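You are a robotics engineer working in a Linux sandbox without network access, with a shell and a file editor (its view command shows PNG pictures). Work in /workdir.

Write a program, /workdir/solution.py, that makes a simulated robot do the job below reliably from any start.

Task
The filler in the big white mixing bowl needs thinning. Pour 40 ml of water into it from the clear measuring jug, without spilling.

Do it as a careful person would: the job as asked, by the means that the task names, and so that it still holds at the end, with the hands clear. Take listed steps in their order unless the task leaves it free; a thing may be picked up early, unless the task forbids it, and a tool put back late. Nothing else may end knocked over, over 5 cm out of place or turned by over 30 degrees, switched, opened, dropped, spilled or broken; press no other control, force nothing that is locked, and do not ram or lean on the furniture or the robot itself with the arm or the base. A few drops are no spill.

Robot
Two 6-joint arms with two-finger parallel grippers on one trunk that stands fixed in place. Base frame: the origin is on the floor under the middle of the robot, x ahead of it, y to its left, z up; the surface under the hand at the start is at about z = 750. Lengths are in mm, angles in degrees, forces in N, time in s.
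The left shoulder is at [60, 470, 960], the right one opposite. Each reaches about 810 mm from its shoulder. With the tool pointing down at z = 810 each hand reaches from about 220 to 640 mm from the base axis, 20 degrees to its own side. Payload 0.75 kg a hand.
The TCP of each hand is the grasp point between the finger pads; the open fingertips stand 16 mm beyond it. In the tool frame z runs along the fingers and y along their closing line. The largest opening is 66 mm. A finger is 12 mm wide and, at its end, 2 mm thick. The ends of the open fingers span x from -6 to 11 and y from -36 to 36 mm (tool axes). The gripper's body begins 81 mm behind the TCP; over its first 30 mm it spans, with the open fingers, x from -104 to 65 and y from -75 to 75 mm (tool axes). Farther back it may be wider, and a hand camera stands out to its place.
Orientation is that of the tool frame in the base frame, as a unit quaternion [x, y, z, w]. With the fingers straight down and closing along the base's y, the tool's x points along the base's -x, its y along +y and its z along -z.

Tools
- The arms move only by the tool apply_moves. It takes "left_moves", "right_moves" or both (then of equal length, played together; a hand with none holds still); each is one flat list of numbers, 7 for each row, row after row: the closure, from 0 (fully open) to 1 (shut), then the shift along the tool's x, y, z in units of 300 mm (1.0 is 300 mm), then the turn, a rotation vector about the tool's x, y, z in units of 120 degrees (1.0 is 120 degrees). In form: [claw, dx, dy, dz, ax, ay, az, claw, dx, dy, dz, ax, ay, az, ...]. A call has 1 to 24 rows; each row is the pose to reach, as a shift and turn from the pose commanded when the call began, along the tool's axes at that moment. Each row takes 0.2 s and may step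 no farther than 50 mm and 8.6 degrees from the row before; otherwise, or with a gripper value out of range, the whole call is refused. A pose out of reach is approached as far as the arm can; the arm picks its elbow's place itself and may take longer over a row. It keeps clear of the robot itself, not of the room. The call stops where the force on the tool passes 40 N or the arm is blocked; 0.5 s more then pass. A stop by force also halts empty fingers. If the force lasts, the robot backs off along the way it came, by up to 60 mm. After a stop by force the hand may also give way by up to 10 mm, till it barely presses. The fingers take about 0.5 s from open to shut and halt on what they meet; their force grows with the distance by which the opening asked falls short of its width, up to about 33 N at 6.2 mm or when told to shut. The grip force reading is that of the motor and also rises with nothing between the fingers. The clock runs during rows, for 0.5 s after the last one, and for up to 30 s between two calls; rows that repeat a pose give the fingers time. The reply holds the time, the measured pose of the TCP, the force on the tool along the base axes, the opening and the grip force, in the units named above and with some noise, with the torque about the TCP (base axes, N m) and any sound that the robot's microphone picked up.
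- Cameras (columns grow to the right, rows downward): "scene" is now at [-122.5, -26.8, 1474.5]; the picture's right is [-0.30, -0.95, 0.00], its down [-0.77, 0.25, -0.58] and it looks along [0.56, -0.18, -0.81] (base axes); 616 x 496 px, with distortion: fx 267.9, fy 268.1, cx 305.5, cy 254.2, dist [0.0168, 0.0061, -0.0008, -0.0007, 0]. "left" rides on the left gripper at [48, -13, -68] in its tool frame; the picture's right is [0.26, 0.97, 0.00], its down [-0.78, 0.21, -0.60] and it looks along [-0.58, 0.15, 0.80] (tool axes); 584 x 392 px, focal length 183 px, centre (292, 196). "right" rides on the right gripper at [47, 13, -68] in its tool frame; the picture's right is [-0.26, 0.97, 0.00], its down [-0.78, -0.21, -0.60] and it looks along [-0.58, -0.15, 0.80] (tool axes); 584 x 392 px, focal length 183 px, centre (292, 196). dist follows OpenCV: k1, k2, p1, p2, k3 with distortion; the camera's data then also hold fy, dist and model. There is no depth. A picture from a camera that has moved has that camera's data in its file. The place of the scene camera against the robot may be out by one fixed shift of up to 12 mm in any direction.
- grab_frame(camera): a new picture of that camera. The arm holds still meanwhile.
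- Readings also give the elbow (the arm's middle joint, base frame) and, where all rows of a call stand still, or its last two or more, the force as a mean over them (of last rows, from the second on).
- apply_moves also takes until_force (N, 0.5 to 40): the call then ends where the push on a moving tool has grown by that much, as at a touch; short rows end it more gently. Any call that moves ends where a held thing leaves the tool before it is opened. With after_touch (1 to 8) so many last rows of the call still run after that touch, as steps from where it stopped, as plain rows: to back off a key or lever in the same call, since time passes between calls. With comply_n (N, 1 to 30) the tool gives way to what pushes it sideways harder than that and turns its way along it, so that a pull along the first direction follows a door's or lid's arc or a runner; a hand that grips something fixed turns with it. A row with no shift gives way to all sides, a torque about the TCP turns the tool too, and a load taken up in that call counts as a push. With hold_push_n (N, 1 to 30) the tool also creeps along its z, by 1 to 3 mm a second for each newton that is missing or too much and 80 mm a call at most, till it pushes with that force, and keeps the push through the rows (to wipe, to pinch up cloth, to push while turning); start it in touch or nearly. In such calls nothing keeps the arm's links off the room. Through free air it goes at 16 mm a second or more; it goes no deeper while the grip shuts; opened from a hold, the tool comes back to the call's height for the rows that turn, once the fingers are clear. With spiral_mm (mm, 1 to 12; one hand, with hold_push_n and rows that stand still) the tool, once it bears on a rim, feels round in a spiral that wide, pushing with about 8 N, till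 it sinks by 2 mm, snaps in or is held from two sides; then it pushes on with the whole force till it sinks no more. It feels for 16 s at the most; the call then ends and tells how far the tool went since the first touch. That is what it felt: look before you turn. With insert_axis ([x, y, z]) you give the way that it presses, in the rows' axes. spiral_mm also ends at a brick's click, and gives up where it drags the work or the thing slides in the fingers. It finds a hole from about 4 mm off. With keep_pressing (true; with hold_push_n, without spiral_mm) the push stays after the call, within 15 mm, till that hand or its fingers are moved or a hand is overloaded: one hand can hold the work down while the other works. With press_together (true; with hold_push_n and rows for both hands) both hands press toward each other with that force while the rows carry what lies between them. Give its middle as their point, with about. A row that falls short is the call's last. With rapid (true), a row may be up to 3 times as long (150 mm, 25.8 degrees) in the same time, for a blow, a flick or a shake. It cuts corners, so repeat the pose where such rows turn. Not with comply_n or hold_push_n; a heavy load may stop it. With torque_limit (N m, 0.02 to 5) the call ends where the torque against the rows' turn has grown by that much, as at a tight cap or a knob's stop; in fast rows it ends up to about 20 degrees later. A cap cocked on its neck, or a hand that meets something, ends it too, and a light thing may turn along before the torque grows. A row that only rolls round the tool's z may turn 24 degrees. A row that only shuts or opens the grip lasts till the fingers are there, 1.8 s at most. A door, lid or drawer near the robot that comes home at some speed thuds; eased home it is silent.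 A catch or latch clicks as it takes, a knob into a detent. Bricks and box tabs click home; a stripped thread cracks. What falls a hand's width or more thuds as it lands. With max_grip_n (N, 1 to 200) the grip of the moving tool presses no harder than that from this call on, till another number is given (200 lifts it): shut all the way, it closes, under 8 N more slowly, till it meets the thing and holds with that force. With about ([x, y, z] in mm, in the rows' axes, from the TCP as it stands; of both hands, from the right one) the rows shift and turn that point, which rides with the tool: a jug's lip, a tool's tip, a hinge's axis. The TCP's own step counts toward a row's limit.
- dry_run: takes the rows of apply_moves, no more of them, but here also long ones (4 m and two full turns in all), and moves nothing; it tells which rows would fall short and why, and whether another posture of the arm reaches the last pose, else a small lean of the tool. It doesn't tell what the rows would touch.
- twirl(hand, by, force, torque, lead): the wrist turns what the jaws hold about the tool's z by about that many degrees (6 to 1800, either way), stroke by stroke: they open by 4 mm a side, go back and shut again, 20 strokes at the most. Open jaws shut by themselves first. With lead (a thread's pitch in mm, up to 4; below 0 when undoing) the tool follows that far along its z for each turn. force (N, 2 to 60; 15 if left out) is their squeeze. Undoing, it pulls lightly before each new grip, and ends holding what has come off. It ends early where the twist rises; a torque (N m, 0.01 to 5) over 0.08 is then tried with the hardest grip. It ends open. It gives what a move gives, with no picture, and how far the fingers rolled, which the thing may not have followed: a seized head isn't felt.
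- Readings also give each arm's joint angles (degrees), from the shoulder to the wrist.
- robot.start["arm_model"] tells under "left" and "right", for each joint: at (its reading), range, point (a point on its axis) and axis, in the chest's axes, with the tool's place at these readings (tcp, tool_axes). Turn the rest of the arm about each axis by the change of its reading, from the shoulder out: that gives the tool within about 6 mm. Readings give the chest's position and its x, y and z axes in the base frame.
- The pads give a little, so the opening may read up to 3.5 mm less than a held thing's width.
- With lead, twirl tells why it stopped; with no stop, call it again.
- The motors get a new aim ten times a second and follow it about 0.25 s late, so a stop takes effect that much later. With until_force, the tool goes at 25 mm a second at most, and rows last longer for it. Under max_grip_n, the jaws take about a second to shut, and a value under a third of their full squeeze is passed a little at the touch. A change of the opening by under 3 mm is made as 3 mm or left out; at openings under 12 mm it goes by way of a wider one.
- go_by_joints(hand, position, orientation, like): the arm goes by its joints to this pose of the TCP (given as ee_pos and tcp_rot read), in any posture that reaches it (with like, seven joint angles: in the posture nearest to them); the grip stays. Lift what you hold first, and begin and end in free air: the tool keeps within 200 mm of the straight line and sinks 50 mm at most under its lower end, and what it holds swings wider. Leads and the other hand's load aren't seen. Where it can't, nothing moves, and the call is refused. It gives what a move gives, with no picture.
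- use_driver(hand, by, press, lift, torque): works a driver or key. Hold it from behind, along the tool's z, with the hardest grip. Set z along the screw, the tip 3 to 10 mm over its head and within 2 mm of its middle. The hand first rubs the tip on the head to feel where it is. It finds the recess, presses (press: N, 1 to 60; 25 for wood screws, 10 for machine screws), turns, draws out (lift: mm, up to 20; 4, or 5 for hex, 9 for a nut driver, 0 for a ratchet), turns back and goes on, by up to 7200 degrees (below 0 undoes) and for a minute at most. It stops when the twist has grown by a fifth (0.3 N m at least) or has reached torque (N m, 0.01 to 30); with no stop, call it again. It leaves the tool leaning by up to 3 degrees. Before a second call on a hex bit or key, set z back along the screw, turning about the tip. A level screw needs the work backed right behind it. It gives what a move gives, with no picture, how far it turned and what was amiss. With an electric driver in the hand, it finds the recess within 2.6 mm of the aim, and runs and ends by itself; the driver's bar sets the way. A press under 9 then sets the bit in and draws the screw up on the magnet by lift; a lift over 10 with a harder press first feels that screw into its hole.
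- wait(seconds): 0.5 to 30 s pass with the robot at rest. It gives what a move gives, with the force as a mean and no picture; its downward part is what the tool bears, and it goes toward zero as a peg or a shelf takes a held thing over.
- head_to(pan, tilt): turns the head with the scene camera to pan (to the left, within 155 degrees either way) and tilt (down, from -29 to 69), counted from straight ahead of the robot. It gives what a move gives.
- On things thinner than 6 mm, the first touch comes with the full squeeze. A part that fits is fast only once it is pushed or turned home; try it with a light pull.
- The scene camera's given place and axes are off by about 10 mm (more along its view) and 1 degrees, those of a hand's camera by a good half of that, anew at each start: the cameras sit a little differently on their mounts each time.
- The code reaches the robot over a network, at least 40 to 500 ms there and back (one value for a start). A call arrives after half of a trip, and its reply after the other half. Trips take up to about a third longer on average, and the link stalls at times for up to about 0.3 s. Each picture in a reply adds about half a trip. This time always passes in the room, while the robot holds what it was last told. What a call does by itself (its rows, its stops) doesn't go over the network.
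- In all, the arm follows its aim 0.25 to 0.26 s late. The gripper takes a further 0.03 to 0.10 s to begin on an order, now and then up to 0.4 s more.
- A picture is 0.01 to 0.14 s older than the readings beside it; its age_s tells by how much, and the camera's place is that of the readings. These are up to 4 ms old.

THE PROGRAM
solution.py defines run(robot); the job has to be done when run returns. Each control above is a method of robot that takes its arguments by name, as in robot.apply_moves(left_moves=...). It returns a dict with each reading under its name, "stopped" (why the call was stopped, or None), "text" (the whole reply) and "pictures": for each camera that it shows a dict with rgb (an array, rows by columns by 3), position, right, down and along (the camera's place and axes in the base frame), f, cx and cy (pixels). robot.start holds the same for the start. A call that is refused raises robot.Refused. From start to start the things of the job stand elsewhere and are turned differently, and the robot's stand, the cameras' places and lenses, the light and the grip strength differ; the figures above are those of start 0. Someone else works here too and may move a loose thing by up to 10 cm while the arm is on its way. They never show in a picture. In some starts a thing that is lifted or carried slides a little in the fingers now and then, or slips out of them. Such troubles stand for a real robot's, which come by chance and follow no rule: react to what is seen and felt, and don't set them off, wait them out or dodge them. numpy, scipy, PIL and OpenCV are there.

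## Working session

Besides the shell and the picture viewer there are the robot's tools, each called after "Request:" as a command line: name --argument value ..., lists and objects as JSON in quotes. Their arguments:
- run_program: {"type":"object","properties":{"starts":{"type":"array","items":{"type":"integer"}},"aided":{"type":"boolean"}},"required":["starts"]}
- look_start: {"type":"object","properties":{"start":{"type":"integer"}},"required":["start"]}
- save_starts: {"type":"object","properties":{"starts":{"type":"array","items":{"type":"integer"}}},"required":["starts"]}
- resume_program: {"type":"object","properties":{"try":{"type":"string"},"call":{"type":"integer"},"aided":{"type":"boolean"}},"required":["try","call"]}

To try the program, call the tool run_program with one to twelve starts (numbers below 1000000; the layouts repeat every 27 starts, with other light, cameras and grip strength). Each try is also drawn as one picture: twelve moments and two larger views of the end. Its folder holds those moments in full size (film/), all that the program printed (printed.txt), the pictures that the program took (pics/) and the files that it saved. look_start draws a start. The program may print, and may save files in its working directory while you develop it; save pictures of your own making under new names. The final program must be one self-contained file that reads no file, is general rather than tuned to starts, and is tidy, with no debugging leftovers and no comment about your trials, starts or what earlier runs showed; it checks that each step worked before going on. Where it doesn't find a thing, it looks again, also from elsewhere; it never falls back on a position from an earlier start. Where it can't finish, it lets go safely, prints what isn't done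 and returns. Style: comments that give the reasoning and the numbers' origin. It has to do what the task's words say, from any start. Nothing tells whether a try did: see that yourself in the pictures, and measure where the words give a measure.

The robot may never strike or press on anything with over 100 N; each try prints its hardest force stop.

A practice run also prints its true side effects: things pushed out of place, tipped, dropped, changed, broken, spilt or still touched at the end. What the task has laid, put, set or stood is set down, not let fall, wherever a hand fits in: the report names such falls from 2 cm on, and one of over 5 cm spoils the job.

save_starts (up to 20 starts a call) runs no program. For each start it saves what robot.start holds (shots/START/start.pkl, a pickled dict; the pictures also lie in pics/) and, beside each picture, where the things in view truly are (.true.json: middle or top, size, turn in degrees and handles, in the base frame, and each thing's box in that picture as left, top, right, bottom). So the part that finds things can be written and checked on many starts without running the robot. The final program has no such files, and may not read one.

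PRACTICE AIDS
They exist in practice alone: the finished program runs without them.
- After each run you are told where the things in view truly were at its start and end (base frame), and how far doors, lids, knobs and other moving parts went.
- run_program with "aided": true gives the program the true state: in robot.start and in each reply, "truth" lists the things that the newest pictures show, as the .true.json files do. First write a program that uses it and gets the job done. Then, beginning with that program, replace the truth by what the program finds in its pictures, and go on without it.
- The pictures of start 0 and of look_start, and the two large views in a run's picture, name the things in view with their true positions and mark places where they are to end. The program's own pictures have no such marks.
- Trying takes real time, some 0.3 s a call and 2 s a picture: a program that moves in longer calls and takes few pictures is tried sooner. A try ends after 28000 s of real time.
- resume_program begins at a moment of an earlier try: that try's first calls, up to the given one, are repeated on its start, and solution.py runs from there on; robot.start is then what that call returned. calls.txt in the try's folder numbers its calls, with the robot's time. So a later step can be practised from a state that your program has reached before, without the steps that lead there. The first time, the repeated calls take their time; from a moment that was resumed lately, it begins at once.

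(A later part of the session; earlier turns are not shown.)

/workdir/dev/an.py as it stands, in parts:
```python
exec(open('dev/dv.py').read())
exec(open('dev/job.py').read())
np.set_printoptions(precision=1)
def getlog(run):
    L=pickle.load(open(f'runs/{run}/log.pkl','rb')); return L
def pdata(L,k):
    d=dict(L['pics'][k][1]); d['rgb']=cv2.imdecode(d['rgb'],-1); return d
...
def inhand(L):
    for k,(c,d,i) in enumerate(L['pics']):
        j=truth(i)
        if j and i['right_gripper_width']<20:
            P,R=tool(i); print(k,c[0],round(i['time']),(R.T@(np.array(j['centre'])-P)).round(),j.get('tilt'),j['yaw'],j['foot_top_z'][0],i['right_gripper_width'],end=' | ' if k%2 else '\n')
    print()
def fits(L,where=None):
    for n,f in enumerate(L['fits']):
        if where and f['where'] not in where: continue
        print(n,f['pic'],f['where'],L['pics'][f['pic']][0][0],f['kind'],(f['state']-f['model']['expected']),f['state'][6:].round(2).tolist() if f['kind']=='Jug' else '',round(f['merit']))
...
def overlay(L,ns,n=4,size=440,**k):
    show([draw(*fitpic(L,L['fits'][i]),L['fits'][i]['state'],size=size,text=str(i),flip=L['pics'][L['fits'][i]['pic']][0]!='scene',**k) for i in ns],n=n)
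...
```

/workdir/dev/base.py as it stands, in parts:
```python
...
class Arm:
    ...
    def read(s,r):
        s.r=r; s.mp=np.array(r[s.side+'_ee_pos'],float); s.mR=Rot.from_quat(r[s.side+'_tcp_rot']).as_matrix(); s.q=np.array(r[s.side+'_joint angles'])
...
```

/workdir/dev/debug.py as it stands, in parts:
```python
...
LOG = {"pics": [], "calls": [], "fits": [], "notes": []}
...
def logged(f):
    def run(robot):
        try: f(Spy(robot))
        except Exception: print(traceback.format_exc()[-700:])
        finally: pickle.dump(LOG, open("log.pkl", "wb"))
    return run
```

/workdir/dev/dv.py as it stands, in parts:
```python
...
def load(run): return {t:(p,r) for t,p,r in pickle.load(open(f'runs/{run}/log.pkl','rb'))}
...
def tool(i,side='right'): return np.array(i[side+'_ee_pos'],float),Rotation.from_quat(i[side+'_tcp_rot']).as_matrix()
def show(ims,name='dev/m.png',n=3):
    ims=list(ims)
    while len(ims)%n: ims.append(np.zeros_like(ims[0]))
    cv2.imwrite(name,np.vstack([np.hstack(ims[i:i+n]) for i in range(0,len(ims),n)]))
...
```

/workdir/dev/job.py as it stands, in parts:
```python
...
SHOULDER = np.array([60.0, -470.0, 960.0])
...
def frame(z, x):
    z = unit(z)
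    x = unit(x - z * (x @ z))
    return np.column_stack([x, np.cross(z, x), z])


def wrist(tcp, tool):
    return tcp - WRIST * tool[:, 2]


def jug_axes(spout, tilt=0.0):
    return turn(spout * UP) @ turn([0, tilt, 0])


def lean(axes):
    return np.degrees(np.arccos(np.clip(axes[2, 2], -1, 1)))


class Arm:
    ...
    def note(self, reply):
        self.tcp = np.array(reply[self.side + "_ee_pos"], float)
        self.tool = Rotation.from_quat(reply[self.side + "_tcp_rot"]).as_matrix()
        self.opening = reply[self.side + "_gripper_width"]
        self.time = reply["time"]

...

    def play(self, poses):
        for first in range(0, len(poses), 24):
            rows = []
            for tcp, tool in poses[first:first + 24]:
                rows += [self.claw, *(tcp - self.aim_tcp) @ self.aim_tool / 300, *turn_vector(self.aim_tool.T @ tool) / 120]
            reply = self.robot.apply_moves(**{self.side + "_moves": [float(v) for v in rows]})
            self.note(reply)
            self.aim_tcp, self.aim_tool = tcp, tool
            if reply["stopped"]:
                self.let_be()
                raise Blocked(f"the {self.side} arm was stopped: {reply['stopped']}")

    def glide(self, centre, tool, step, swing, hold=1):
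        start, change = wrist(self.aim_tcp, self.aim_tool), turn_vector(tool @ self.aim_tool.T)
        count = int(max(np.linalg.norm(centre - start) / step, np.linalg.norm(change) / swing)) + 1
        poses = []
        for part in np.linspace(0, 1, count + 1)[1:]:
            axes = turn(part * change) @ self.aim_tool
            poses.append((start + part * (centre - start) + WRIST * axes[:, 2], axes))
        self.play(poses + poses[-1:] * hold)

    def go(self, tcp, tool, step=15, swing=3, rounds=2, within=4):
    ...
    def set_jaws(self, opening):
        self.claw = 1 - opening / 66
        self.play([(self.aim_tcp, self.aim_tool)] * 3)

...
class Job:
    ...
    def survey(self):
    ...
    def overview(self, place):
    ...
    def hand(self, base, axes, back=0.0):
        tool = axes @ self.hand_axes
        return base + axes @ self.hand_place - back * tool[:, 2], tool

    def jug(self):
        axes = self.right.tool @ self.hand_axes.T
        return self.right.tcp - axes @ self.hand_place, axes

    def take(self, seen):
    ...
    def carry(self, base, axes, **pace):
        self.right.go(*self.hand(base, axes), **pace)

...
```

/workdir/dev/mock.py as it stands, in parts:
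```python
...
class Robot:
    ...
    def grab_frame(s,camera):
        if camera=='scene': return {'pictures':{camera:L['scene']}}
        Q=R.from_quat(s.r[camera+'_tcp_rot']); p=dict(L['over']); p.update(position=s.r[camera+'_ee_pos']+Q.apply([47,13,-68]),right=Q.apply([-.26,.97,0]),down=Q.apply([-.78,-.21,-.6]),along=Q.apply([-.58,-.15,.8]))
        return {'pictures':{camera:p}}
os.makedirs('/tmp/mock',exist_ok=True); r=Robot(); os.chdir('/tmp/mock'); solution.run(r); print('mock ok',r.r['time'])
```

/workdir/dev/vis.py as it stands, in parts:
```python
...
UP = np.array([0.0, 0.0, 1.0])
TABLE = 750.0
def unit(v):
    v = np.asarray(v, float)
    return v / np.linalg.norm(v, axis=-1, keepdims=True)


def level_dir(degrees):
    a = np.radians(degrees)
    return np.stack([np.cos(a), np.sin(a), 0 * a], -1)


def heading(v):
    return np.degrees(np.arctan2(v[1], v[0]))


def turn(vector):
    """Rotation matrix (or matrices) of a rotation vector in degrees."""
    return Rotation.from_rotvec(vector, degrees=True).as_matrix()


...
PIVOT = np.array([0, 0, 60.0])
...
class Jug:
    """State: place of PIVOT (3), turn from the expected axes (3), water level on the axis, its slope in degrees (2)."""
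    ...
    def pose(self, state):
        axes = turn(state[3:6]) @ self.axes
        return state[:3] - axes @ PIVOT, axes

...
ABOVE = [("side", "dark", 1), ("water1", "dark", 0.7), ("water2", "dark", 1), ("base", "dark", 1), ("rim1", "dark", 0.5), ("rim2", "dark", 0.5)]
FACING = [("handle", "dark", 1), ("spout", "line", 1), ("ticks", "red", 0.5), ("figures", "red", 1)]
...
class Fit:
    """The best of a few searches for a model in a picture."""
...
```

View /workdir/dev/m.png

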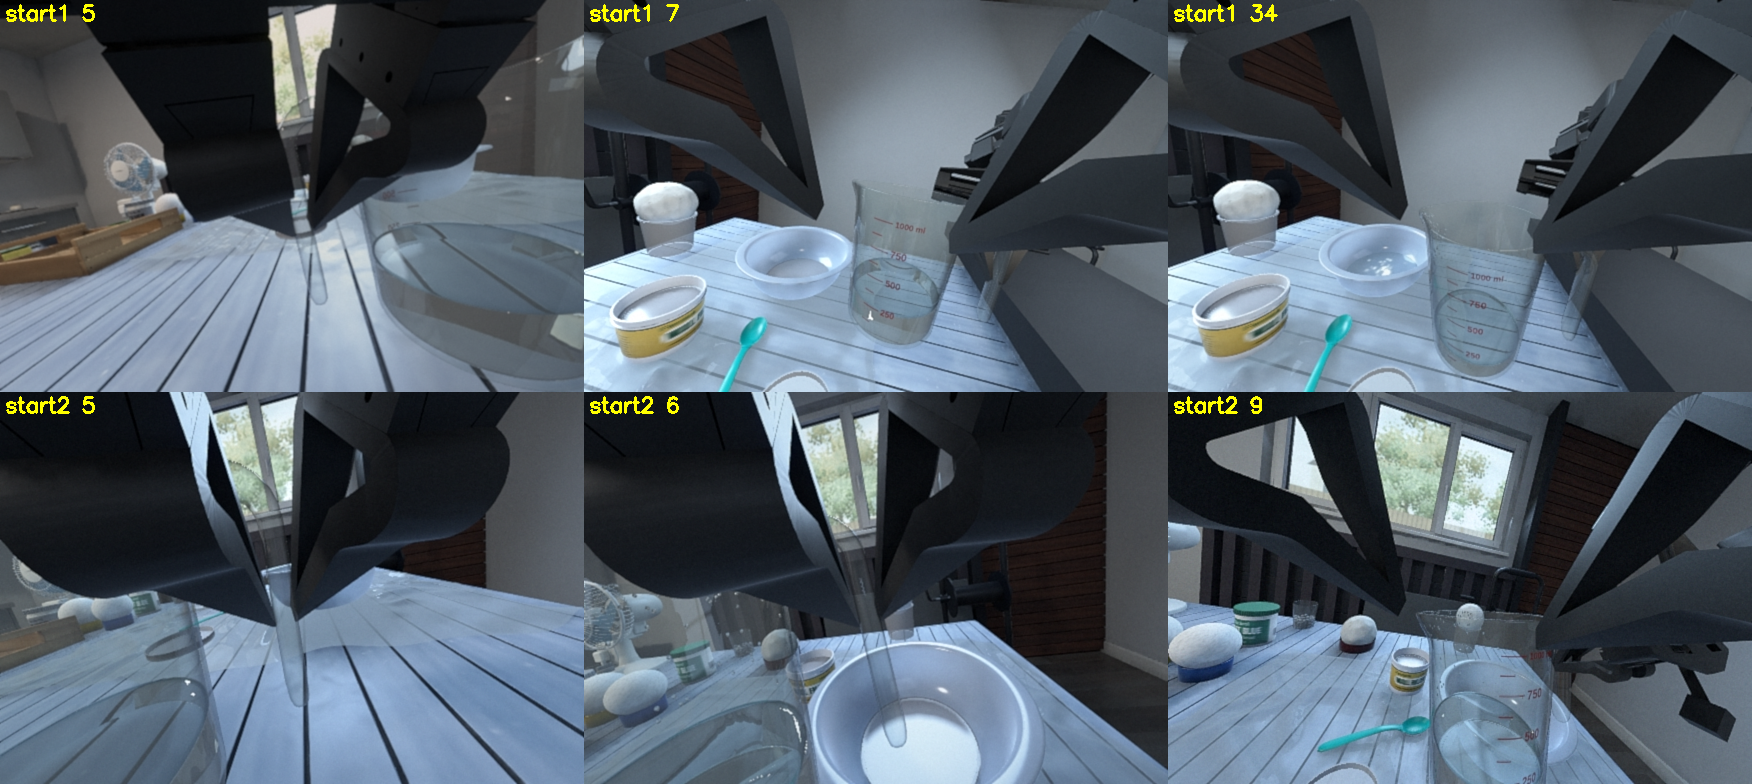

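```bash
cd /workdir; python - <<'E'
import json,glob
for f in glob.glob('shots/1/pics/*.true.json')[:1]:
    d=json.load(open(f)); d=d if isinstance(d,list) else d.get('things',d)
    print([t for t in d if 'jug' in t['name']])
s=open('dev/job.py').read()
s=s.replace("def play(self, poses):","def play(self, poses, **options):").replace("[float(v) for v in rows]})","[float(v) for v in rows]}, **options)")
s=s.replace("def glide(self, centre, tool, step, swing, hold=1):","def glide(self, centre, tool, step, swing, hold=1, **options):").replace("self.play(poses + poses[-1:] * hold)","self.play(poses + poses[-1:] * hold, **options)")
s=s.replace("        self.time = reply","        self.force = np.array(reply[self.side + \"_wrist_force\"], float)\n        self.time = reply")
open('dev/job.py','w').write(s)
E
cat > dev/x2.py <<'E'

def experiment(robot):
    job = Job(robot); arm = job.right
    place = job.survey()
    def rep():
        job.picture("right"); i = LOG["pics"][-1][2]; j = [t for t in i["truth"] if "jug" in t["name"]][0]
        return j, "%s t%s/%.0f w%.1f" % ((np.array(j["centre"]) - arm.tcp) @ arm.tool, j.get("tilt"), lean(job.jug()[1]), arm.opening)
    for kind, pitch, depth, z in GRIPS:
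        seen = job.overview(place); base, axes = seen.model.pose(seen.state)
        c, s = np.cos(np.radians(pitch)), np.sin(np.radians(pitch))
        def plan(base, spout):
            job.side = 1 if level_dir(spout + 90) @ (base - SHOULDER) > 0 else -1
            if kind == "bar":
                job.hand_axes = frame(np.array([0, job.side * c, -s]), -UP); job.hand_place = np.array([-93.5, 0, z]) + depth * job.hand_axes[:, 2]
            else:
                out = level_dir(180 + job.side * z); t = np.cross(out, UP) * job.side; wall = unit(UP + 0.068 * out)
                job.hand_axes = frame(c * t - s * wall, -t * s - c * wall); job.hand_place = 58.2 * out + 145 * UP + depth * job.hand_axes[:, 2] - 10 * c * t
        job.plan_grip = plan
        if kind == "bar": job.take(seen)
        else:
            axes = jug_axes(heading(axes[:, 0])); base = np.r_[base[:2], TABLE]; plan(base, heading(axes[:, 0])); arm.claw = 0.2
            arm.go(*job.hand(base, axes, 120), step=25, swing=5, rounds=2)
            picture = job.picture("right")
            seen = Fit(picture, Jug(picture, base, axes, seen.state[6], [8, 8, 8, .3, .3, 3, 3, .05, .05], ABOVE + FACING, 2), job.rng); base, axes = seen.model.pose(seen.state)
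            arm.go(*job.hand(base, axes, 25), step=10, rounds=1); arm.go(*job.hand(base, axes), step=8, rounds=2); arm.set_jaws(0)
            job.home = base, axes; job.hand_axes, job.hand_place = axes.T @ arm.tool, (arm.tcp - base) @ axes
        base, axes = job.home; out = [rep()[1]]
        job.carry(base + 30 * UP, axes, step=6, rounds=1, within=8); job.carry(base + 150 * UP, axes, rounds=1, within=8)
        mid, ax = np.array([440., -120, 900]), jug_axes(40 - 90 * job.side + (20 if job.side > 0 else -20)); job.carry(mid, ax, rounds=1); out.append(rep()[1])
        centre, upright = wrist(arm.aim_tcp, arm.aim_tool), arm.aim_tool
        for k in range(4):
            arm.glide(centre, turn(ax[:, 1] * 50) @ upright, 15, 3)
            if k in (0, 3): out.append("T" + rep()[1].split("]")[1])
            arm.glide(centre, upright, 15, 3)
            if k in (0, 3): out.append(rep()[1])
        print(kind, pitch, depth, z, *out, sep=" | ")
        job.carry(base + 150 * UP, axes, rounds=1); job.carry(base + 70 * UP, axes, rounds=0)
        try: arm.glide(wrist(arm.aim_tcp, arm.aim_tool) - 120 * UP, arm.aim_tool, 6, 3, 0, until_force=7)
        except Blocked: pass
        arm.set_jaws(30 if kind == "bar" else 45); arm.go(arm.tcp - 100 * arm.tool[:, 2], arm.tool, step=10, rounds=0); arm.claw = 0
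        arm.go(arm.tcp + 60 * UP, arm.tool, rounds=0); place = np.array(rep()[0]["centre"][:2])
GRIPS = [("bar", 45, 28, 85), ("bar", 35, 30, 90), ("rim", 60, 25, 36), ("rim", 45, 25, 40)]
run = logged(experiment)
E
cat dev/vis.py dev/job.py dev/debug.py dev/x2.py > solution.py; sed -i "s/return {'pictures':{camera:p}}/return {'pictures':{camera:p},'truth':[{'name':'jug','centre':[300,0,822]}]}/" dev/mock.py; python dev/mock.py | tail -3 | cut -c1-150
```

```text
[{'name': 'measuring jug', 'centre': [310.0, -30.0, 822.0], 'size': [173.0, 120.0, 145.0], 'yaw': 109.0, 'tilt': 0, 'foot_top_z': [750.0, 895.0], 'handles': [[284.0, 46.0, 830.0]], 'box': [247, 252, 305, 313]}]
rim | 60 | 25 | 36 | [39.2 19.5 52.5] tNone/4 w9.6 | [256.7 119.5  94.3] tNone/0 w9.6 | T tNone/50 w9.6 | [256.7 119.5  94.3] tNone/0 w9.6 | T tNone/5
rim | 45 | 25 | 40 | [30.3 -2.8 42.7] tNone/2 w9.6 | [280.3 107.7  21.2] tNone/0 w9.6 | T tNone/50 w9.6 | [280.3 107.7  21.2] tNone/0 w9.6 | T tNone/5
mock ok 366.4000000000002
```

Request:
run_program --starts '[1,2]' --aided true

```text
start 1: the program ran to its end; ended at 36 s after 19 calls; force stops 1, the hardest at 40 N; side effects: water jug is still touched; picture: runs/013_start1/film.png
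truly, at the start (base frame, mm): measuring jug middle [310.0, -30.0, 822.0], turned 109.0 degrees; plastic mixing bowl middle [625.0, -144.0, 790.0], turned -90.0 degrees; tub lid middle [507.0, 83.0, 755.0], turned -90.0 degrees; plastic spoon middle [600.0, 59.0, 758.0], turned -72.0 degrees
truly, at the end (base frame, mm): measuring jug middle [333.0, -21.0, 822.0], turned 106.0 degrees; plastic mixing bowl middle [625.0, -144.0, 790.0], turned -90.0 degrees; tub lid middle [507.0, 83.0, 755.0], turned -90.0 degrees; plastic spoon middle [600.0, 59.0, 758.0], turned -72.0 degrees; plastic drop sheet middle [646.0, -12.0, 752.0], its own corners [[421.0, 338.0, 764.0], [432.0, -359.0, 756.0], [857.0, -352.0, 751.0], [809.0, 333.0, 757.0]], 100% lying open; wooden tray middle [525.0, 575.0, 781.0], turned -90.0 degrees; filler tub middle [732.0, 37.0, 786.0], turned -76.0 degrees
within=3)
    ~~~~~~^^^^^^^^^^^^^^^^^^^^^^^^^^^^^^^^^^^^^^^^^^^^^^^^^^^^
  File "solution.py", line 472, in go
    self.glide(centre + self.droop, self.twist @ tool, 5, 1)
    ~~~~~~~~~~^^^^^^^^^^^^^^^^^^^^^^^^^^^^^^^^^^^^^^^^^^^^^^
  File "solution.py", line 462, in glide
    self.play(poses + poses[-1:] * hold, **options)
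    ~~~~~~~~~^^^^^^^^^^^^^^^^^^^^^^^^^^^^^^^^^^^^^^
  File "solution.py", line 453, in play
    raise Blocked(f"the {self.side} arm was stopped: {reply['stopped']}")
<run_path>.Blocked: the right arm was stopped: stopped in row 5 (right hand): the force on the tool passed its limit at 40 N (the readings are from after the stop); the commanded pose is now the measured one

start 2: the program ran to its end; ended at 36 s after 18 calls; force stops 1, the hardest at 40 N; side effects: water jug is still touched; picture: runs/013_start2/film.png
truly, at the start (base frame, mm): measuring jug middle [311.0, -82.0, 822.0], turned -75.0 degrees; plastic mixing bowl middle [625.0, -194.0, 790.0], turned -90.0 degrees; tub lid middle [507.0, 33.0, 755.0], turned -90.0 degrees
truly, at the end (base frame, mm): measuring jug middle [329.0, -67.0, 822.0], turned -73.0 degrees; plastic mixing bowl middle [625.0, -194.0, 790.0], turned -90.0 degrees; tub lid middle [507.0, 33.0, 755.0], turned -90.0 degrees; plastic spoon middle [600.0, 9.0, 758.0], turned -72.0 degrees; plastic drop sheet middle [646.0, -62.0, 752.0], its own corners [[421.0, 288.0, 764.0], [432.0, -409.0, 756.0], [857.0, -402.0, 751.0], [809.0, 283.0, 757.0]], 100% lying open; wooden tray middle [525.0, 525.0, 781.0], turned -90.0 degrees; filler tub middle [732.0, -13.0, 786.0], turned -76.0 degrees
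within=3)
    ~~~~~~^^^^^^^^^^^^^^^^^^^^^^^^^^^^^^^^^^^^^^^^^^^^^^^^^^^^
  File "solution.py", line 472, in go
    self.glide(centre + self.droop, self.twist @ tool, 5, 1)
    ~~~~~~~~~~^^^^^^^^^^^^^^^^^^^^^^^^^^^^^^^^^^^^^^^^^^^^^^
  File "solution.py", line 462, in glide
    self.play(poses + poses[-1:] * hold, **options)
    ~~~~~~~~~^^^^^^^^^^^^^^^^^^^^^^^^^^^^^^^^^^^^^^
  File "solution.py", line 453, in play
    raise Blocked(f"the {self.side} arm was stopped: {reply['stopped']}")
<run_path>.Blocked: the right arm was stopped: stopped in row 4 (right hand): the force on the tool passed its limit at 40 N (the readings are from after the stop); the commanded pose is now the measured one
```

```bash
cd /workdir; sed -i 's/^GRIPS = .*/GRIPS = [("rim", 75, 22, 36), ("rim", 60, 22, 36), ("rim", 45, 18, 40)]/' dev/x2.py; sed -i 's/print(traceback.format_exc()\[-700:\])/print([(f.name, f.lineno) for f in traceback.extract_tb(sys.exc_info()[2])][1:], repr(sys.exc_info()[1])[:150])/' dev/debug.py; cat dev/vis.py dev/job.py dev/debug.py dev/x2.py > solution.py
```

```text
(no output)
```

Request:
run_program --starts '[1,2]' --aided true

```text
start 1: the program ran to its end; ended at 209 s after 90 calls; force stops 0; side effects: none; picture: runs/014_start1/film.png
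truly, at the start (base frame, mm): measuring jug middle [310.0, -30.0, 822.0], turned 109.0 degrees; plastic mixing bowl middle [625.0, -144.0, 790.0], turned -90.0 degrees; tub lid middle [507.0, 83.0, 755.0], turned -90.0 degrees; plastic spoon middle [600.0, 59.0, 758.0], turned -72.0 degrees
truly, at the end (base frame, mm): measuring jug middle [293.0, -7.0, 822.0], turned 98.0 degrees; plastic mixing bowl middle [625.0, -144.0, 790.0], turned -90.0 degrees; tub lid middle [507.0, 83.0, 755.0], turned -90.0 degrees; plastic spoon middle [600.0, 59.0, 758.0], turned -72.0 degrees; wooden tray middle [525.0, 575.0, 781.0], turned -90.0 degrees; plastic drop sheet middle [646.0, -12.0, 752.0], its own corners [[421.0, 338.0, 764.0], [432.0, -359.0, 756.0], [857.0, -352.0, 751.0], [809.0, 333.0, 757.0]], 100% lying open
rim | 75 | 22 | 36 | [ -1.2 -34.8  54.8] t1/3 w3.1 | [  1.2 -41.7  63.4] t3/1 w2.4 | T t49/49 w2.4 | [  0.9 -42.3  63.3] t3/1 w2.4 | T t46/49 w2.4 | [ 12.9 -42.   79. ] t3/1 w2.4
rim | 60 | 22 | 36 | [ 16.4 -30.8  52.2] t1/2 w3.5 | [ 18.4 -45.1  52.2] t5/1 w3.5 | T t45/49 w3.1 | [ 17.3 -46.5  51.7] t5/1 w3.1 | T t48/49 w2.8 | [ 20.6 -43.7  55.6] t4/1 w2.8
[('experiment', 701), ('carry', 581), ('go', 466), ('glide', 462), ('play', 453)] Blocked('the right arm was stopped: stopped in row 5 (right hand): the held thing left the tool; the commanded pose is now the measured one')

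start 2: the program ran to its end; ended at 205 s after 86 calls; force stops 0; side effects: none; picture: runs/014_start2/film.png
truly, at the start (base frame, mm): measuring jug middle [311.0, -82.0, 822.0], turned -75.0 degrees; plastic mixing bowl middle [625.0, -194.0, 790.0], turned -90.0 degrees; tub lid middle [507.0, 33.0, 755.0], turned -90.0 degrees
truly, at the end (base frame, mm): measuring jug middle [296.0, -140.0, 822.0], turned -75.0 degrees; plastic mixing bowl middle [625.0, -194.0, 790.0], turned -90.0 degrees; tub lid middle [507.0, 33.0, 755.0], turned -90.0 degrees; plastic spoon middle [600.0, 9.0, 758.0], turned -72.0 degrees; wooden tray middle [525.0, 525.0, 781.0], turned -90.0 degrees; plastic drop sheet middle [646.0, -62.0, 752.0], its own corners [[421.0, 288.0, 764.0], [432.0, -409.0, 756.0], [857.0, -402.0, 751.0], [809.0, 283.0, 757.0]], 100% lying open
rim | 75 | 22 | 36 | [ 6.9 47.5 53.1] t2/1 w2.9 | [ 4.  45.1 54.2] t3/1 w2.9 | T t48/48 w2.9 | [ 3.3 44.4 53.9] t3/0 w2.9 | T t51/49 w2.7 | [ 5.2 43.7 57.8] t3/0 w2.7
rim | 60 | 22 | 36 | [25.3 49.4 46. ] t2/1 w3.2 | [19.8 45.  56. ] t7/1 w2.7 | T t52/48 w2.7 | [27.7 43.2 66.1] t4/1 w2.7 | T t50/48 w2.7 | [29.8 43.7 69.9] t3/0 w2.7
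[('experiment', 701), ('carry', 581), ('go', 466), ('glide', 462), ('play', 453)] Blocked('the right arm was stopped: stopped in row 4 (right hand): the held thing left the tool; the commanded pose is now the measured one')
```

```bash
cd /workdir; python - <<'E'
exec(open('dev/an.py').read())
for r in ('012_start1','012_start2'):
    L=getlog(r); print(r); fits(L,('overview','take')); 
    for n,f in enumerate(L['fits']):
        if f['where']=='gauge' and f['pic']<20:
            m=f['model']; ax=turn(f['state'][3:6])@m['axes']; c,d,i=L['pics'][f['pic']]; P,R=tool(i)
            base=f['state'][:3]-ax@PIVOT
            print(n,c[0],'tcp in jug',(P-base)@ax,'up in jug',np.degrees(ax[2,:2]),'water',f['state'][6:],round(f['merit']))
L=getlog('012_start2'); overlay(L,[1,3,4,5,6,7,8,9],size=400)
E
```

```text
012_start1
1 1 overview r Fingers [ 3.9  3.9 -9.3  0.1  0.   0.6]  36
2 1 overview r Jug [-1.4  0.  -4.  -1.4  1.2  0.5  3.9  0.  -0. ] [38.94, 0.0, -0.0] 51
3 1 overview r Jug [-0.1 -0.  -0.1 -0.1  0.1  1.3  0.3  0.   0. ] [39.21, 0.0, 0.0] 65
4 2 take r Jug [11.9  1.5  5.1 -1.8 -1.5 -0.8 -0.5 -0.   0. ] [38.67, -0.0, 0.0] 57
5 3 take r Jug [-0.8  2.9  1.4  0.4  0.5 -1.3 -1.4  0.   0. ] [37.83, 0.0, 0.0] 55
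6 4 take r Jug [-0.1 -0.3 -0.4  0.1  0.5 -1.4 -1.6 -0.   0. ] [37.64, -0.0, 0.0] 61
7 r tcp in jug [-93.6  -5.9  88.8] up in jug [-2.1  1.3] water [37.7  0.2 -0.6] 32
8 l tcp in jug [-85.1  -6.5  82.2] up in jug [-1.1  1.5] water [37.   0.7 -2.6] 56
9 l tcp in jug [-86.8  -7.7  82.9] up in jug [-1.   1.6] water [37.4  0.4 -2.9] 57
10 l tcp in jug [-85.4  -5.2  83.5] up in jug [-1.2  1.5] water [37.2  0.8 -2.9] 54
11 l tcp in jug [-85.7  -7.   82.6] up in jug [-1.3  1.4] water [36.9  0.6 -2.4] 59
13 r tcp in jug [-93.8   8.5  74.2] up in jug [-5.8  0.9] water [38.2 -0.8 -0.6] 17
14 l tcp in jug [-85.2  -6.8  92.6] up in jug [-0.5 -0.4] water [31.8  0.1 -0.5] 52
15 l tcp in jug [-87.2  -7.9  93. ] up in jug [-0.8 -0.2] water [31.8  0.2 -0.9] 55
16 l tcp in jug [-86.4  -4.9  93.2] up in jug [-1.2 -0. ] water [31.6  0.8 -0.9] 49
17 l tcp in jug [-86.2  -7.3  92.4] up in jug [-1.1 -0.2] water [31.6  0.4 -0.8] 55
012_start2
1 1 overview r Fingers [-5.1  0.1  2.7  0.  -0.2 -0.3]  36
2 1 overview r Jug [-3.1 -1.2 -1.6  0.7  1.5 -0.6  2.5  0.   0. ] [37.46, 0.0, 0.0] 47
3 1 overview r Jug [-0.   0.  -0.1  0.   0.1  1.   0.2  0.  -0. ] [37.67, 0.0, -0.0] 57
4 2 take r Jug [13.9 -6.6 -3.5  0.3  0.8 -3.9  1.  -0.   0. ] [38.72, -0.0, 0.0] 56
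5 3 take r Jug [ 1.9  1.3  4.  -0.1 -0.1  0.  -0.2 -0.   0. ] [37.52, -0.0, 0.0] 41
6 4 take r Jug [-0.2  0.1  0.   0.   0.   0.4 -0.5 -0.   0. ] [37.2, -0.0, 0.0] 44
7 r tcp in jug [-91.9  -3.1  83.4] up in jug [-0.1 -1.4] water [40.6  0.9 -0.8] 14
8 l tcp in jug [-108.6    4.    62.3] up in jug [ 1.5 -4.5] water [35.8 -1.7 -1.4] 19
9 l tcp in jug [-119.4   21.9   65.3] up in jug [ 2.5 -5.5] water [35.   0.4  0.4] 11
10 l tcp in jug [-117.2   21.2   56.6] up in jug [ 1.1 -3.4] water [35.3  0.3  0.6] 14
11 l tcp in jug [-112.7   25.    48. ] up in jug [ 0.1 -4.2] water [35.7  1.  -1.7] 17
13 r tcp in jug [-92.9  -4.3  84.9] up in jug [-0.1 -3. ] water [38.4 -0.  -1.3] 12
14 l tcp in jug [-122.3    5.2   59.4] up in jug [-0.3 -1.1] water [37.1 -1.  -0.1] 26
15 l tcp in jug [-133.2   20.3   71.3] up in jug [ 1.2 -0.1] water [35.2  0.5 -1. ] 13
16 l tcp in jug [-120.8   16.3   63.7] up in jug [-0.6 -0.2] water [35.7 -1.  -0. ] 19
17 l tcp in jug [-120.     4.8   61.2] up in jug [0.4 0.5] water [35.5 -1.2  0.7] 19
```

View /workdir/dev/m.png

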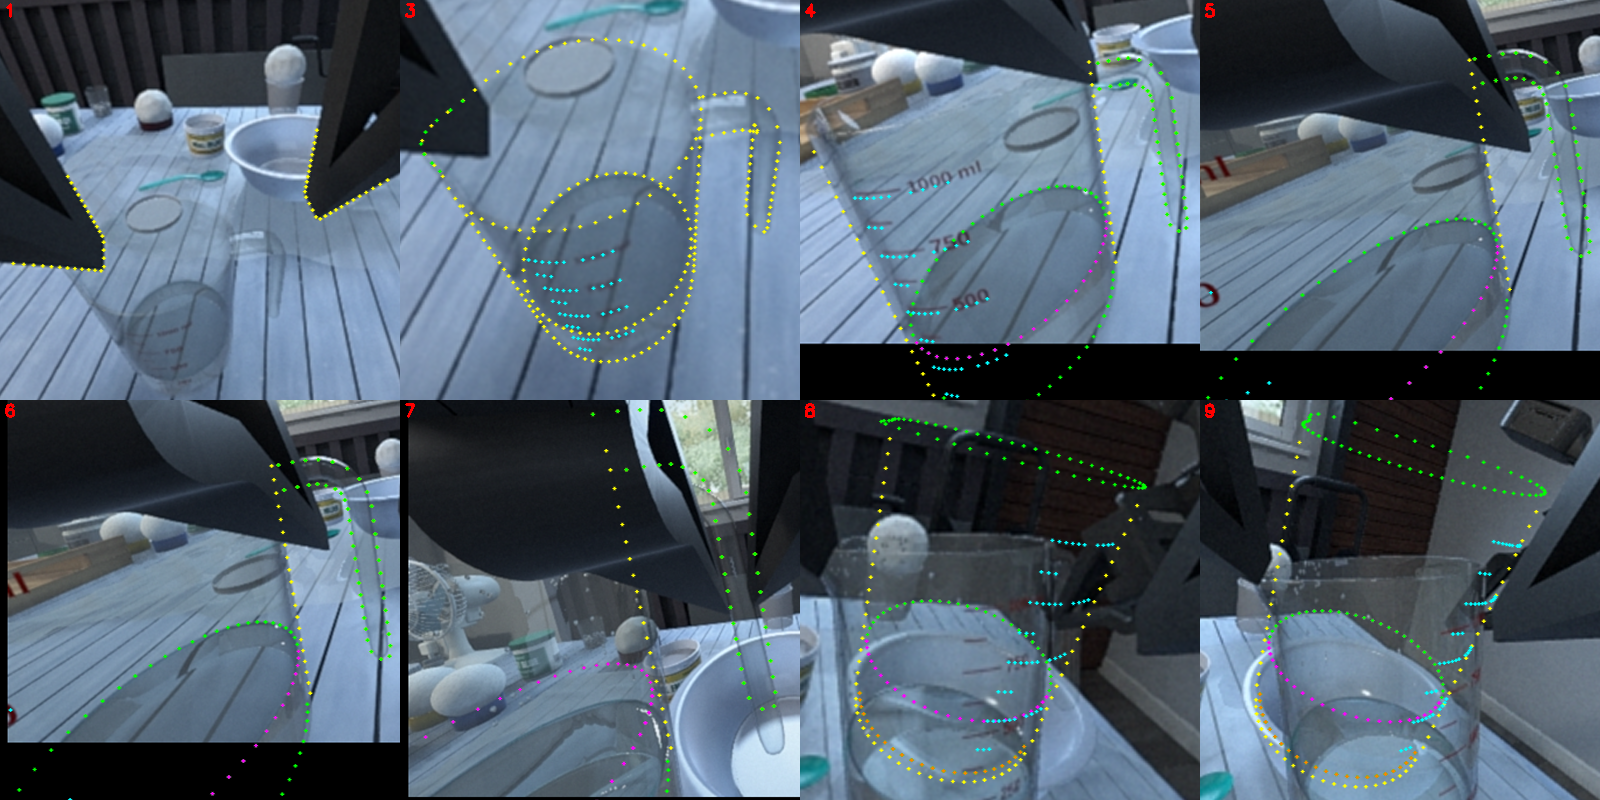

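```bash
cd /workdir; python - <<'E'
s=open('dev/x2.py').read()
a=s.index("        base, axes = job.home; out"); b=s.index("        job.carry(base + 150 * UP, axes, rounds=1); job.carry(base + 70")
s=s[:a]+'''        base, axes = job.home; out = []; last = [None]
        def step(tag):
            j = rep()[0]; c = (np.array(j["centre"]) - arm.tcp) @ job.jug()[1]
            if last[0] is not None: out.append("%s%s %s" % (tag, ",".join("%d" % round(v) for v in c - last[0]), j.get("tilt")))
            last[0] = c
        step(""); w0 = arm.opening
        job.carry(base + 30 * UP, axes, step=6, rounds=1, within=8); step("L"); job.carry(base + 150 * UP, axes, rounds=1, within=8); step("U")
        mid, ax = np.array([440., -120, 900]), jug_axes(40 - 90 * job.side + (20 if job.side > 0 else -20)); job.carry(mid, ax, rounds=1); step("S")
        centre, upright = wrist(arm.aim_tcp, arm.aim_tool), arm.aim_tool
        for k in range(3):
            arm.glide(centre + [80, -80, 0], upright, 10, 3); arm.glide(centre, upright, 10, 3); step("c")
        for k in range(5):
            arm.glide(centre, turn(ax[:, 1] * 52) @ upright, 15, 3); arm.glide(centre, upright, 15, 3); step("t")
        print(job.side, w0, arm.opening, LOG["pics"][-1][2]["right_grasp_force"], *out, sep="|")
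'''+s[b:]
s=s[:s.index("GRIPS = ")]+'GRIPS = [("bar", 40, 2, 80)]\nrun = logged(experiment)\n'
open('dev/x3.py','w').write(s)
E
cat dev/vis.py dev/job.py dev/debug.py dev/x3.py > solution.py; python dev/mock.py | tail -2 | cut -c1-150
```

```text
1|9.6|9.6|0.1|L-4,-1,-30 None|U-17,-6,-119 None|S-78,101,22 None|c0,0,0 None|c0,0,0 None|c0,0,0 None|t0,0,0 None|t0,0,0 None|t0,0,0 None|t0,0,0 None|t
mock ok 121.19999999999997
```

Request:
run_program --starts '[1,2,5,8,13,22]' --aided true

```text
start 1: the program ran to its end; ended at 81 s after 41 calls; force stops 0; side effects: water jug tipped; spilled 238 ml or g; filler tub/cap was pushed out of place; something was spilt; picture: runs/015_start1/film.png
truly, at the start (base frame, mm): measuring jug middle [310.0, -30.0, 822.0], turned 109.0 degrees; plastic mixing bowl middle [625.0, -144.0, 790.0], turned -90.0 degrees; tub lid middle [507.0, 83.0, 755.0], turned -90.0 degrees; plastic spoon middle [600.0, 59.0, 758.0], turned -72.0 degrees
truly, at the end (base frame, mm): measuring jug middle [401.0, 40.0, 802.0], turned 68.0 degrees; plastic mixing bowl middle [625.0, -144.0, 791.0], turned -90.0 degrees; tub lid middle [508.0, 81.0, 755.0], turned -92.0 degrees; wooden tray middle [525.0, 575.0, 781.0], turned -90.0 degrees
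[('experiment', 712), ('glide', 462), ('play', 453)] Blocked('the right arm was stopped: stopped in row 19 (right hand): the held thing left the tool; the commanded pose is now the measured one')

start 2: the program ran to its end; ended at 54 s after 30 calls; force stops 0; side effects: spilled 15 ml or g; something was spilt; picture: runs/015_start2/film.png
truly, at the start (base frame, mm): measuring jug middle [311.0, -82.0, 822.0], turned -75.0 degrees; plastic mixing bowl middle [625.0, -194.0, 790.0], turned -90.0 degrees; tub lid middle [507.0, 33.0, 755.0], turned -90.0 degrees
truly, at the end (base frame, mm): measuring jug middle [328.0, -209.0, 822.0], turned -83.0 degrees; plastic mixing bowl middle [625.0, -194.0, 791.0], turned -90.0 degrees; tub lid middle [507.0, 33.0, 755.0], turned -90.0 degrees; plastic spoon middle [600.0, 9.0, 758.0], turned -72.0 degrees; plastic drop sheet middle [646.0, -62.0, 752.0], its own corners [[421.0, 288.0, 764.0], [432.0, -409.0, 756.0], [857.0, -402.0, 751.0], [809.0, 283.0, 757.0]], 100% lying open; wooden tray middle [525.0, 525.0, 781.0], turned -90.0 degrees
[('experiment', 706), ('carry', 581), ('go', 472), ('glide', 462), ('play', 453)] Blocked('the right arm was stopped: stopped in row 1 (right hand): the held thing left the tool; the commanded pose is now the measured one')

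start 5: the program ran to its end; ended at 122 s after 58 calls; force stops 0; side effects: none; picture: runs/015_start5/film.png
truly, at the start (base frame, mm): measuring jug middle [327.0, -23.0, 822.0], turned -76.0 degrees; plastic mixing bowl middle [625.0, -94.0, 790.0], turned -90.0 degrees; tub lid middle [507.0, 133.0, 755.0], turned -90.0 degrees; plastic spoon middle [600.0, 109.0, 758.0], turned -72.0 degrees; plastic drop sheet middle [646.0, 38.0, 752.0], its own corners [[421.0, 388.0, 764.0], [432.0, -309.0, 756.0], [857.0, -302.0, 751.0], [809.0, 383.0, 757.0]], 100% lying open
truly, at the end (base frame, mm): measuring jug middle [351.0, -12.0, 822.0], turned -80.0 degrees; plastic mixing bowl middle [625.0, -94.0, 790.0], turned -90.0 degrees; tub lid middle [507.0, 133.0, 755.0], turned -90.0 degrees; plastic spoon middle [600.0, 109.0, 758.0], turned -72.0 degrees; plastic drop sheet middle [646.0, 38.0, 752.0], its own corners [[421.0, 388.0, 764.0], [432.0, -309.0, 756.0], [857.0, -302.0, 751.0], [809.0, 383.0, 757.0]], 100% lying open
-1|8.7|9.0|33.3|L0,-4,-10 8|U3,2,0 7|S0,-2,5 6|c0,1,-1 6|c0,0,0 6|c1,0,0 6|t-1,0,0 7|t1,0,1 6|t0,0,0 6|t1,1,0 6|t-1,0,-1 6

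start 8: the program ran to its end; ended at 48 s after 30 calls; force stops 0; side effects: none; picture: runs/015_start8/film.png
truly, at the start (base frame, mm): measuring jug middle [373.0, -9.0, 822.0], turned 107.0 degrees; plastic mixing bowl middle [675.0, -94.0, 790.0], turned -90.0 degrees; tub lid middle [557.0, 133.0, 755.0], turned -90.0 degrees
truly, at the end (base frame, mm): measuring jug middle [382.0, 38.0, 822.0], turned 87.0 degrees; plastic mixing bowl middle [675.0, -94.0, 790.0], turned -90.0 degrees; tub lid middle [557.0, 133.0, 755.0], turned -90.0 degrees; plastic spoon middle [650.0, 109.0, 758.0], turned -72.0 degrees; plastic drop sheet middle [696.0, 38.0, 752.0], its own corners [[471.0, 388.0, 764.0], [482.0, -309.0, 756.0], [907.0, -302.0, 751.0], [859.0, 383.0, 757.0]], 100% lying open
[('experiment', 706), ('carry', 581), ('go', 466), ('glide', 462), ('play', 453)] Blocked('the right arm was stopped: stopped in row 7 (right hand): the held thing left the tool; the commanded pose is now the measured one')

start 13: the program ran to its end; ended at 80 s after 39 calls; force stops 0; side effects: spilled 4 ml or g; something was spilt; picture: runs/015_start13/film.png
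truly, at the start (base frame, mm): measuring jug middle [365.0, -79.0, 822.0], turned -76.0 degrees; plastic mixing bowl middle [675.0, -194.0, 790.0], turned -90.0 degrees; tub lid middle [557.0, 33.0, 755.0], turned -90.0 degrees
truly, at the end (base frame, mm): measuring jug middle [498.0, -189.0, 823.0], turned -53.0 degrees; plastic mixing bowl middle [683.0, -197.0, 791.0], turned -90.0 degrees; plastic drop sheet middle [696.0, -62.0, 752.0], its own corners [[471.0, 288.0, 764.0], [483.0, -409.0, 756.0], [908.0, -402.0, 751.0], [859.0, 283.0, 757.0]], 100% lying open; tub lid middle [557.0, 33.0, 755.0], turned -90.0 degrees; plastic spoon middle [650.0, 9.0, 758.0], turned -72.0 degrees; filler tub middle [782.0, -13.0, 786.0], turned -76.0 degrees; wooden tray middle [575.0, 525.0, 781.0], turned -90.0 degrees
[('experiment', 712), ('glide', 462), ('play', 453)] Blocked('the right arm was stopped: stopped in row 19 (right hand): the held thing left the tool; the commanded pose is now the measured one')

start 22: the program ran to its end; ended at 134 s after 60 calls; force stops 0; side effects: none; picture: runs/015_start22/film.png
truly, at the start (base frame, mm): measuring jug middle [392.0, -81.0, 822.0], turned 94.0 degrees; plastic mixing bowl middle [675.0, -94.0, 790.0], turned -90.0 degrees; tub lid middle [557.0, 133.0, 755.0], turned -90.0 degrees
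truly, at the end (base frame, mm): measuring jug middle [403.0, -76.0, 822.0], turned 93.0 degrees; plastic mixing bowl middle [675.0, -94.0, 790.0], turned -90.0 degrees; tub lid middle [557.0, 133.0, 755.0], turned -90.0 degrees; plastic spoon middle [650.0, 109.0, 758.0], turned -72.0 degrees; plastic drop sheet middle [696.0, 38.0, 752.0], its own corners [[471.0, 388.0, 764.0], [482.0, -309.0, 756.0], [907.0, -302.0, 751.0], [859.0, 383.0, 757.0]], 100% lying open
1|9.6|9.6|27.3|L0,2,-9 5|U3,-1,-1 6|S-7,0,-12 4|c0,0,0 4|c0,-1,0 4|c0,0,-1 4|t0,-1,1 4|t0,1,-1 5|t0,0,0 4|t0,0,0 5|t0,0,0 4
```

```bash
cd /workdir; python - <<'E'
exec(open('dev/an.py').read())
ims=[]
for s in (1,2,8,13,5,22):
    L=getlog(f'015_start{s}'); print('start',s); inhand(L)
    k=[k for k,(c,d,i) in enumerate(L['pics']) if i['right_gripper_width']<20]
    print('grasp force',L['pics'][k[0]][2]['right_grasp_force'], L['calls'][-1][2]['text'][-200:] if s in (1,2) else '')
    for q in k[:2]+[k[min(3,len(k)-1)]]: ims.append(cv2.putText(cv2.resize(cv2.cvtColor(pdata(L,q)['rgb'],cv2.COLOR_RGB2BGR)[::-1,::-1][100:380,190:390],None,fx=1.1,fy=1.1),f'{s}:{q}',(5,20),0,.7,(0,255,255),2))
show(ims,n=9)
E
```

```text
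start 1
5 r 39 [ 15. -67.  13.] 0 108.0 750.0 9.4 | 6 r 44 [ 20. -65.  21.] 6 108.0 746.0 9.4
7 r 48 [ 16. -65.  22.] 7 109.0 878.0 9.4 | 8 r 54 [  9. -78.  20.] 6 149.0 883.0 9.4
9 r 61 [  8. -77.  20.] 6 149.0 884.0 9.4 | 10 r 68 [ 10. -75.  30.] 9 150.0 875.0 9.1
11 r 76 [ 11. -76.  30.] 9 150.0 876.0 9.1 | 
grasp force 33.3 9]
chest axes: [[1.0, 0.0, 0.0], [0.0, 1.0, 0.0], [0.0, 0.0, 1.0]]
head pan, tilt: [-4.0, 50.0]
stopped in row 19 (right hand): the held thing left the tool; the commanded pose is now the measured one
start 2
5 r 44 [13. 92.  9.] 0 -75.0 750.0 9.7 | 6 r 49 [13. 91. 12.] 3 -76.0 763.0 9.5

grasp force 33.6 .0]
chest axes: [[1.0, 0.0, 0.0], [0.0, 1.0, 0.0], [0.0, 0.0, 1.0]]
head pan, tilt: [-3.9, 50.0]
stopped in row 1 (right hand): the held thing left the tool; the commanded pose is now the measured one
start 8
6 r 41 [-17. -65.   5.] 0 108.0 750.0 9.9
7 r 46 [-16. -67.   9.] 3 108.0 762.0 9.9 | 
grasp force 19.9 
start 13
4 r 35 [ 3. 55. 28.] 0 -76.0 750.0 9.6
5 r 39 [ 7. 55. 33.] 5 -76.0 753.0 9.2 | 6 r 44 [14. 61. 39.] 6 -77.0 873.0 9.2
7 r 49 [12. 61. 35.] 5 -74.0 877.0 9.2 | 8 r 56 [12. 61. 35.] 5 -74.0 861.0 9.2
9 r 63 [12. 61. 35.] 6 -74.0 861.0 9.6 | 10 r 70 [14. 60. 42.] 9 -74.0 850.0 9.2

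grasp force 33.1 
start 5
4 r 29 [-1. 72. 15.] 0 -76.0 750.0 8.7
5 r 33 [ 4. 72. 25.] 8 -79.0 751.0 9.0 | 6 r 37 [ 6. 75. 24.] 7 -79.0 878.0 9.0
7 r 41 [ 0. 75. 22.] 6 -71.0 890.0 9.0 | 8 r 48 [ 2. 75. 22.] 6 -71.0 882.0 9.0
9 r 54 [ 2. 74. 22.] 6 -71.0 881.0 9.0 | 10 r 61 [ 2. 75. 22.] 6 -71.0 881.0 9.0
11 r 70 [ 2. 74. 23.] 7 -71.0 880.0 9.0 | 12 r 78 [ 1. 75. 23.] 6 -71.0 882.0 9.0
13 r 87 [ 2. 75. 23.] 6 -71.0 884.0 9.0 | 14 r 96 [ 2. 76. 22.] 6 -71.0 885.0 9.0
15 r 105 [ 2. 75. 22.] 6 -72.0 886.0 9.0 | 
grasp force 32.4 
start 22
5 r 34 [-16. -80.  10.] 0 91.0 750.0 9.6 | 6 r 37 [-10. -80.  17.] 5 92.0 757.0 9.6
7 r 42 [ -9. -83.  17.] 6 92.0 884.0 9.6 | 8 r 48 [  0. -76.  24.] 4 154.0 892.0 9.6
9 r 55 [ -0. -76.  24.] 4 154.0 885.0 9.6 | 10 r 62 [  0. -76.  24.] 4 154.0 887.0 9.6
11 r 69 [  1. -76.  25.] 4 154.0 884.0 9.6 | 12 r 78 [  1. -76.  24.] 4 154.0 885.0 9.6
13 r 87 [  1. -75.  25.] 5 154.0 886.0 9.6 | 14 r 96 [  1. -76.  24.] 4 154.0 888.0 9.6
15 r 106 [  1. -75.  24.] 5 154.0 888.0 9.6 | 16 r 115 [  1. -75.  24.] 4 154.0 890.0 9.6

grasp force 28.2 
```

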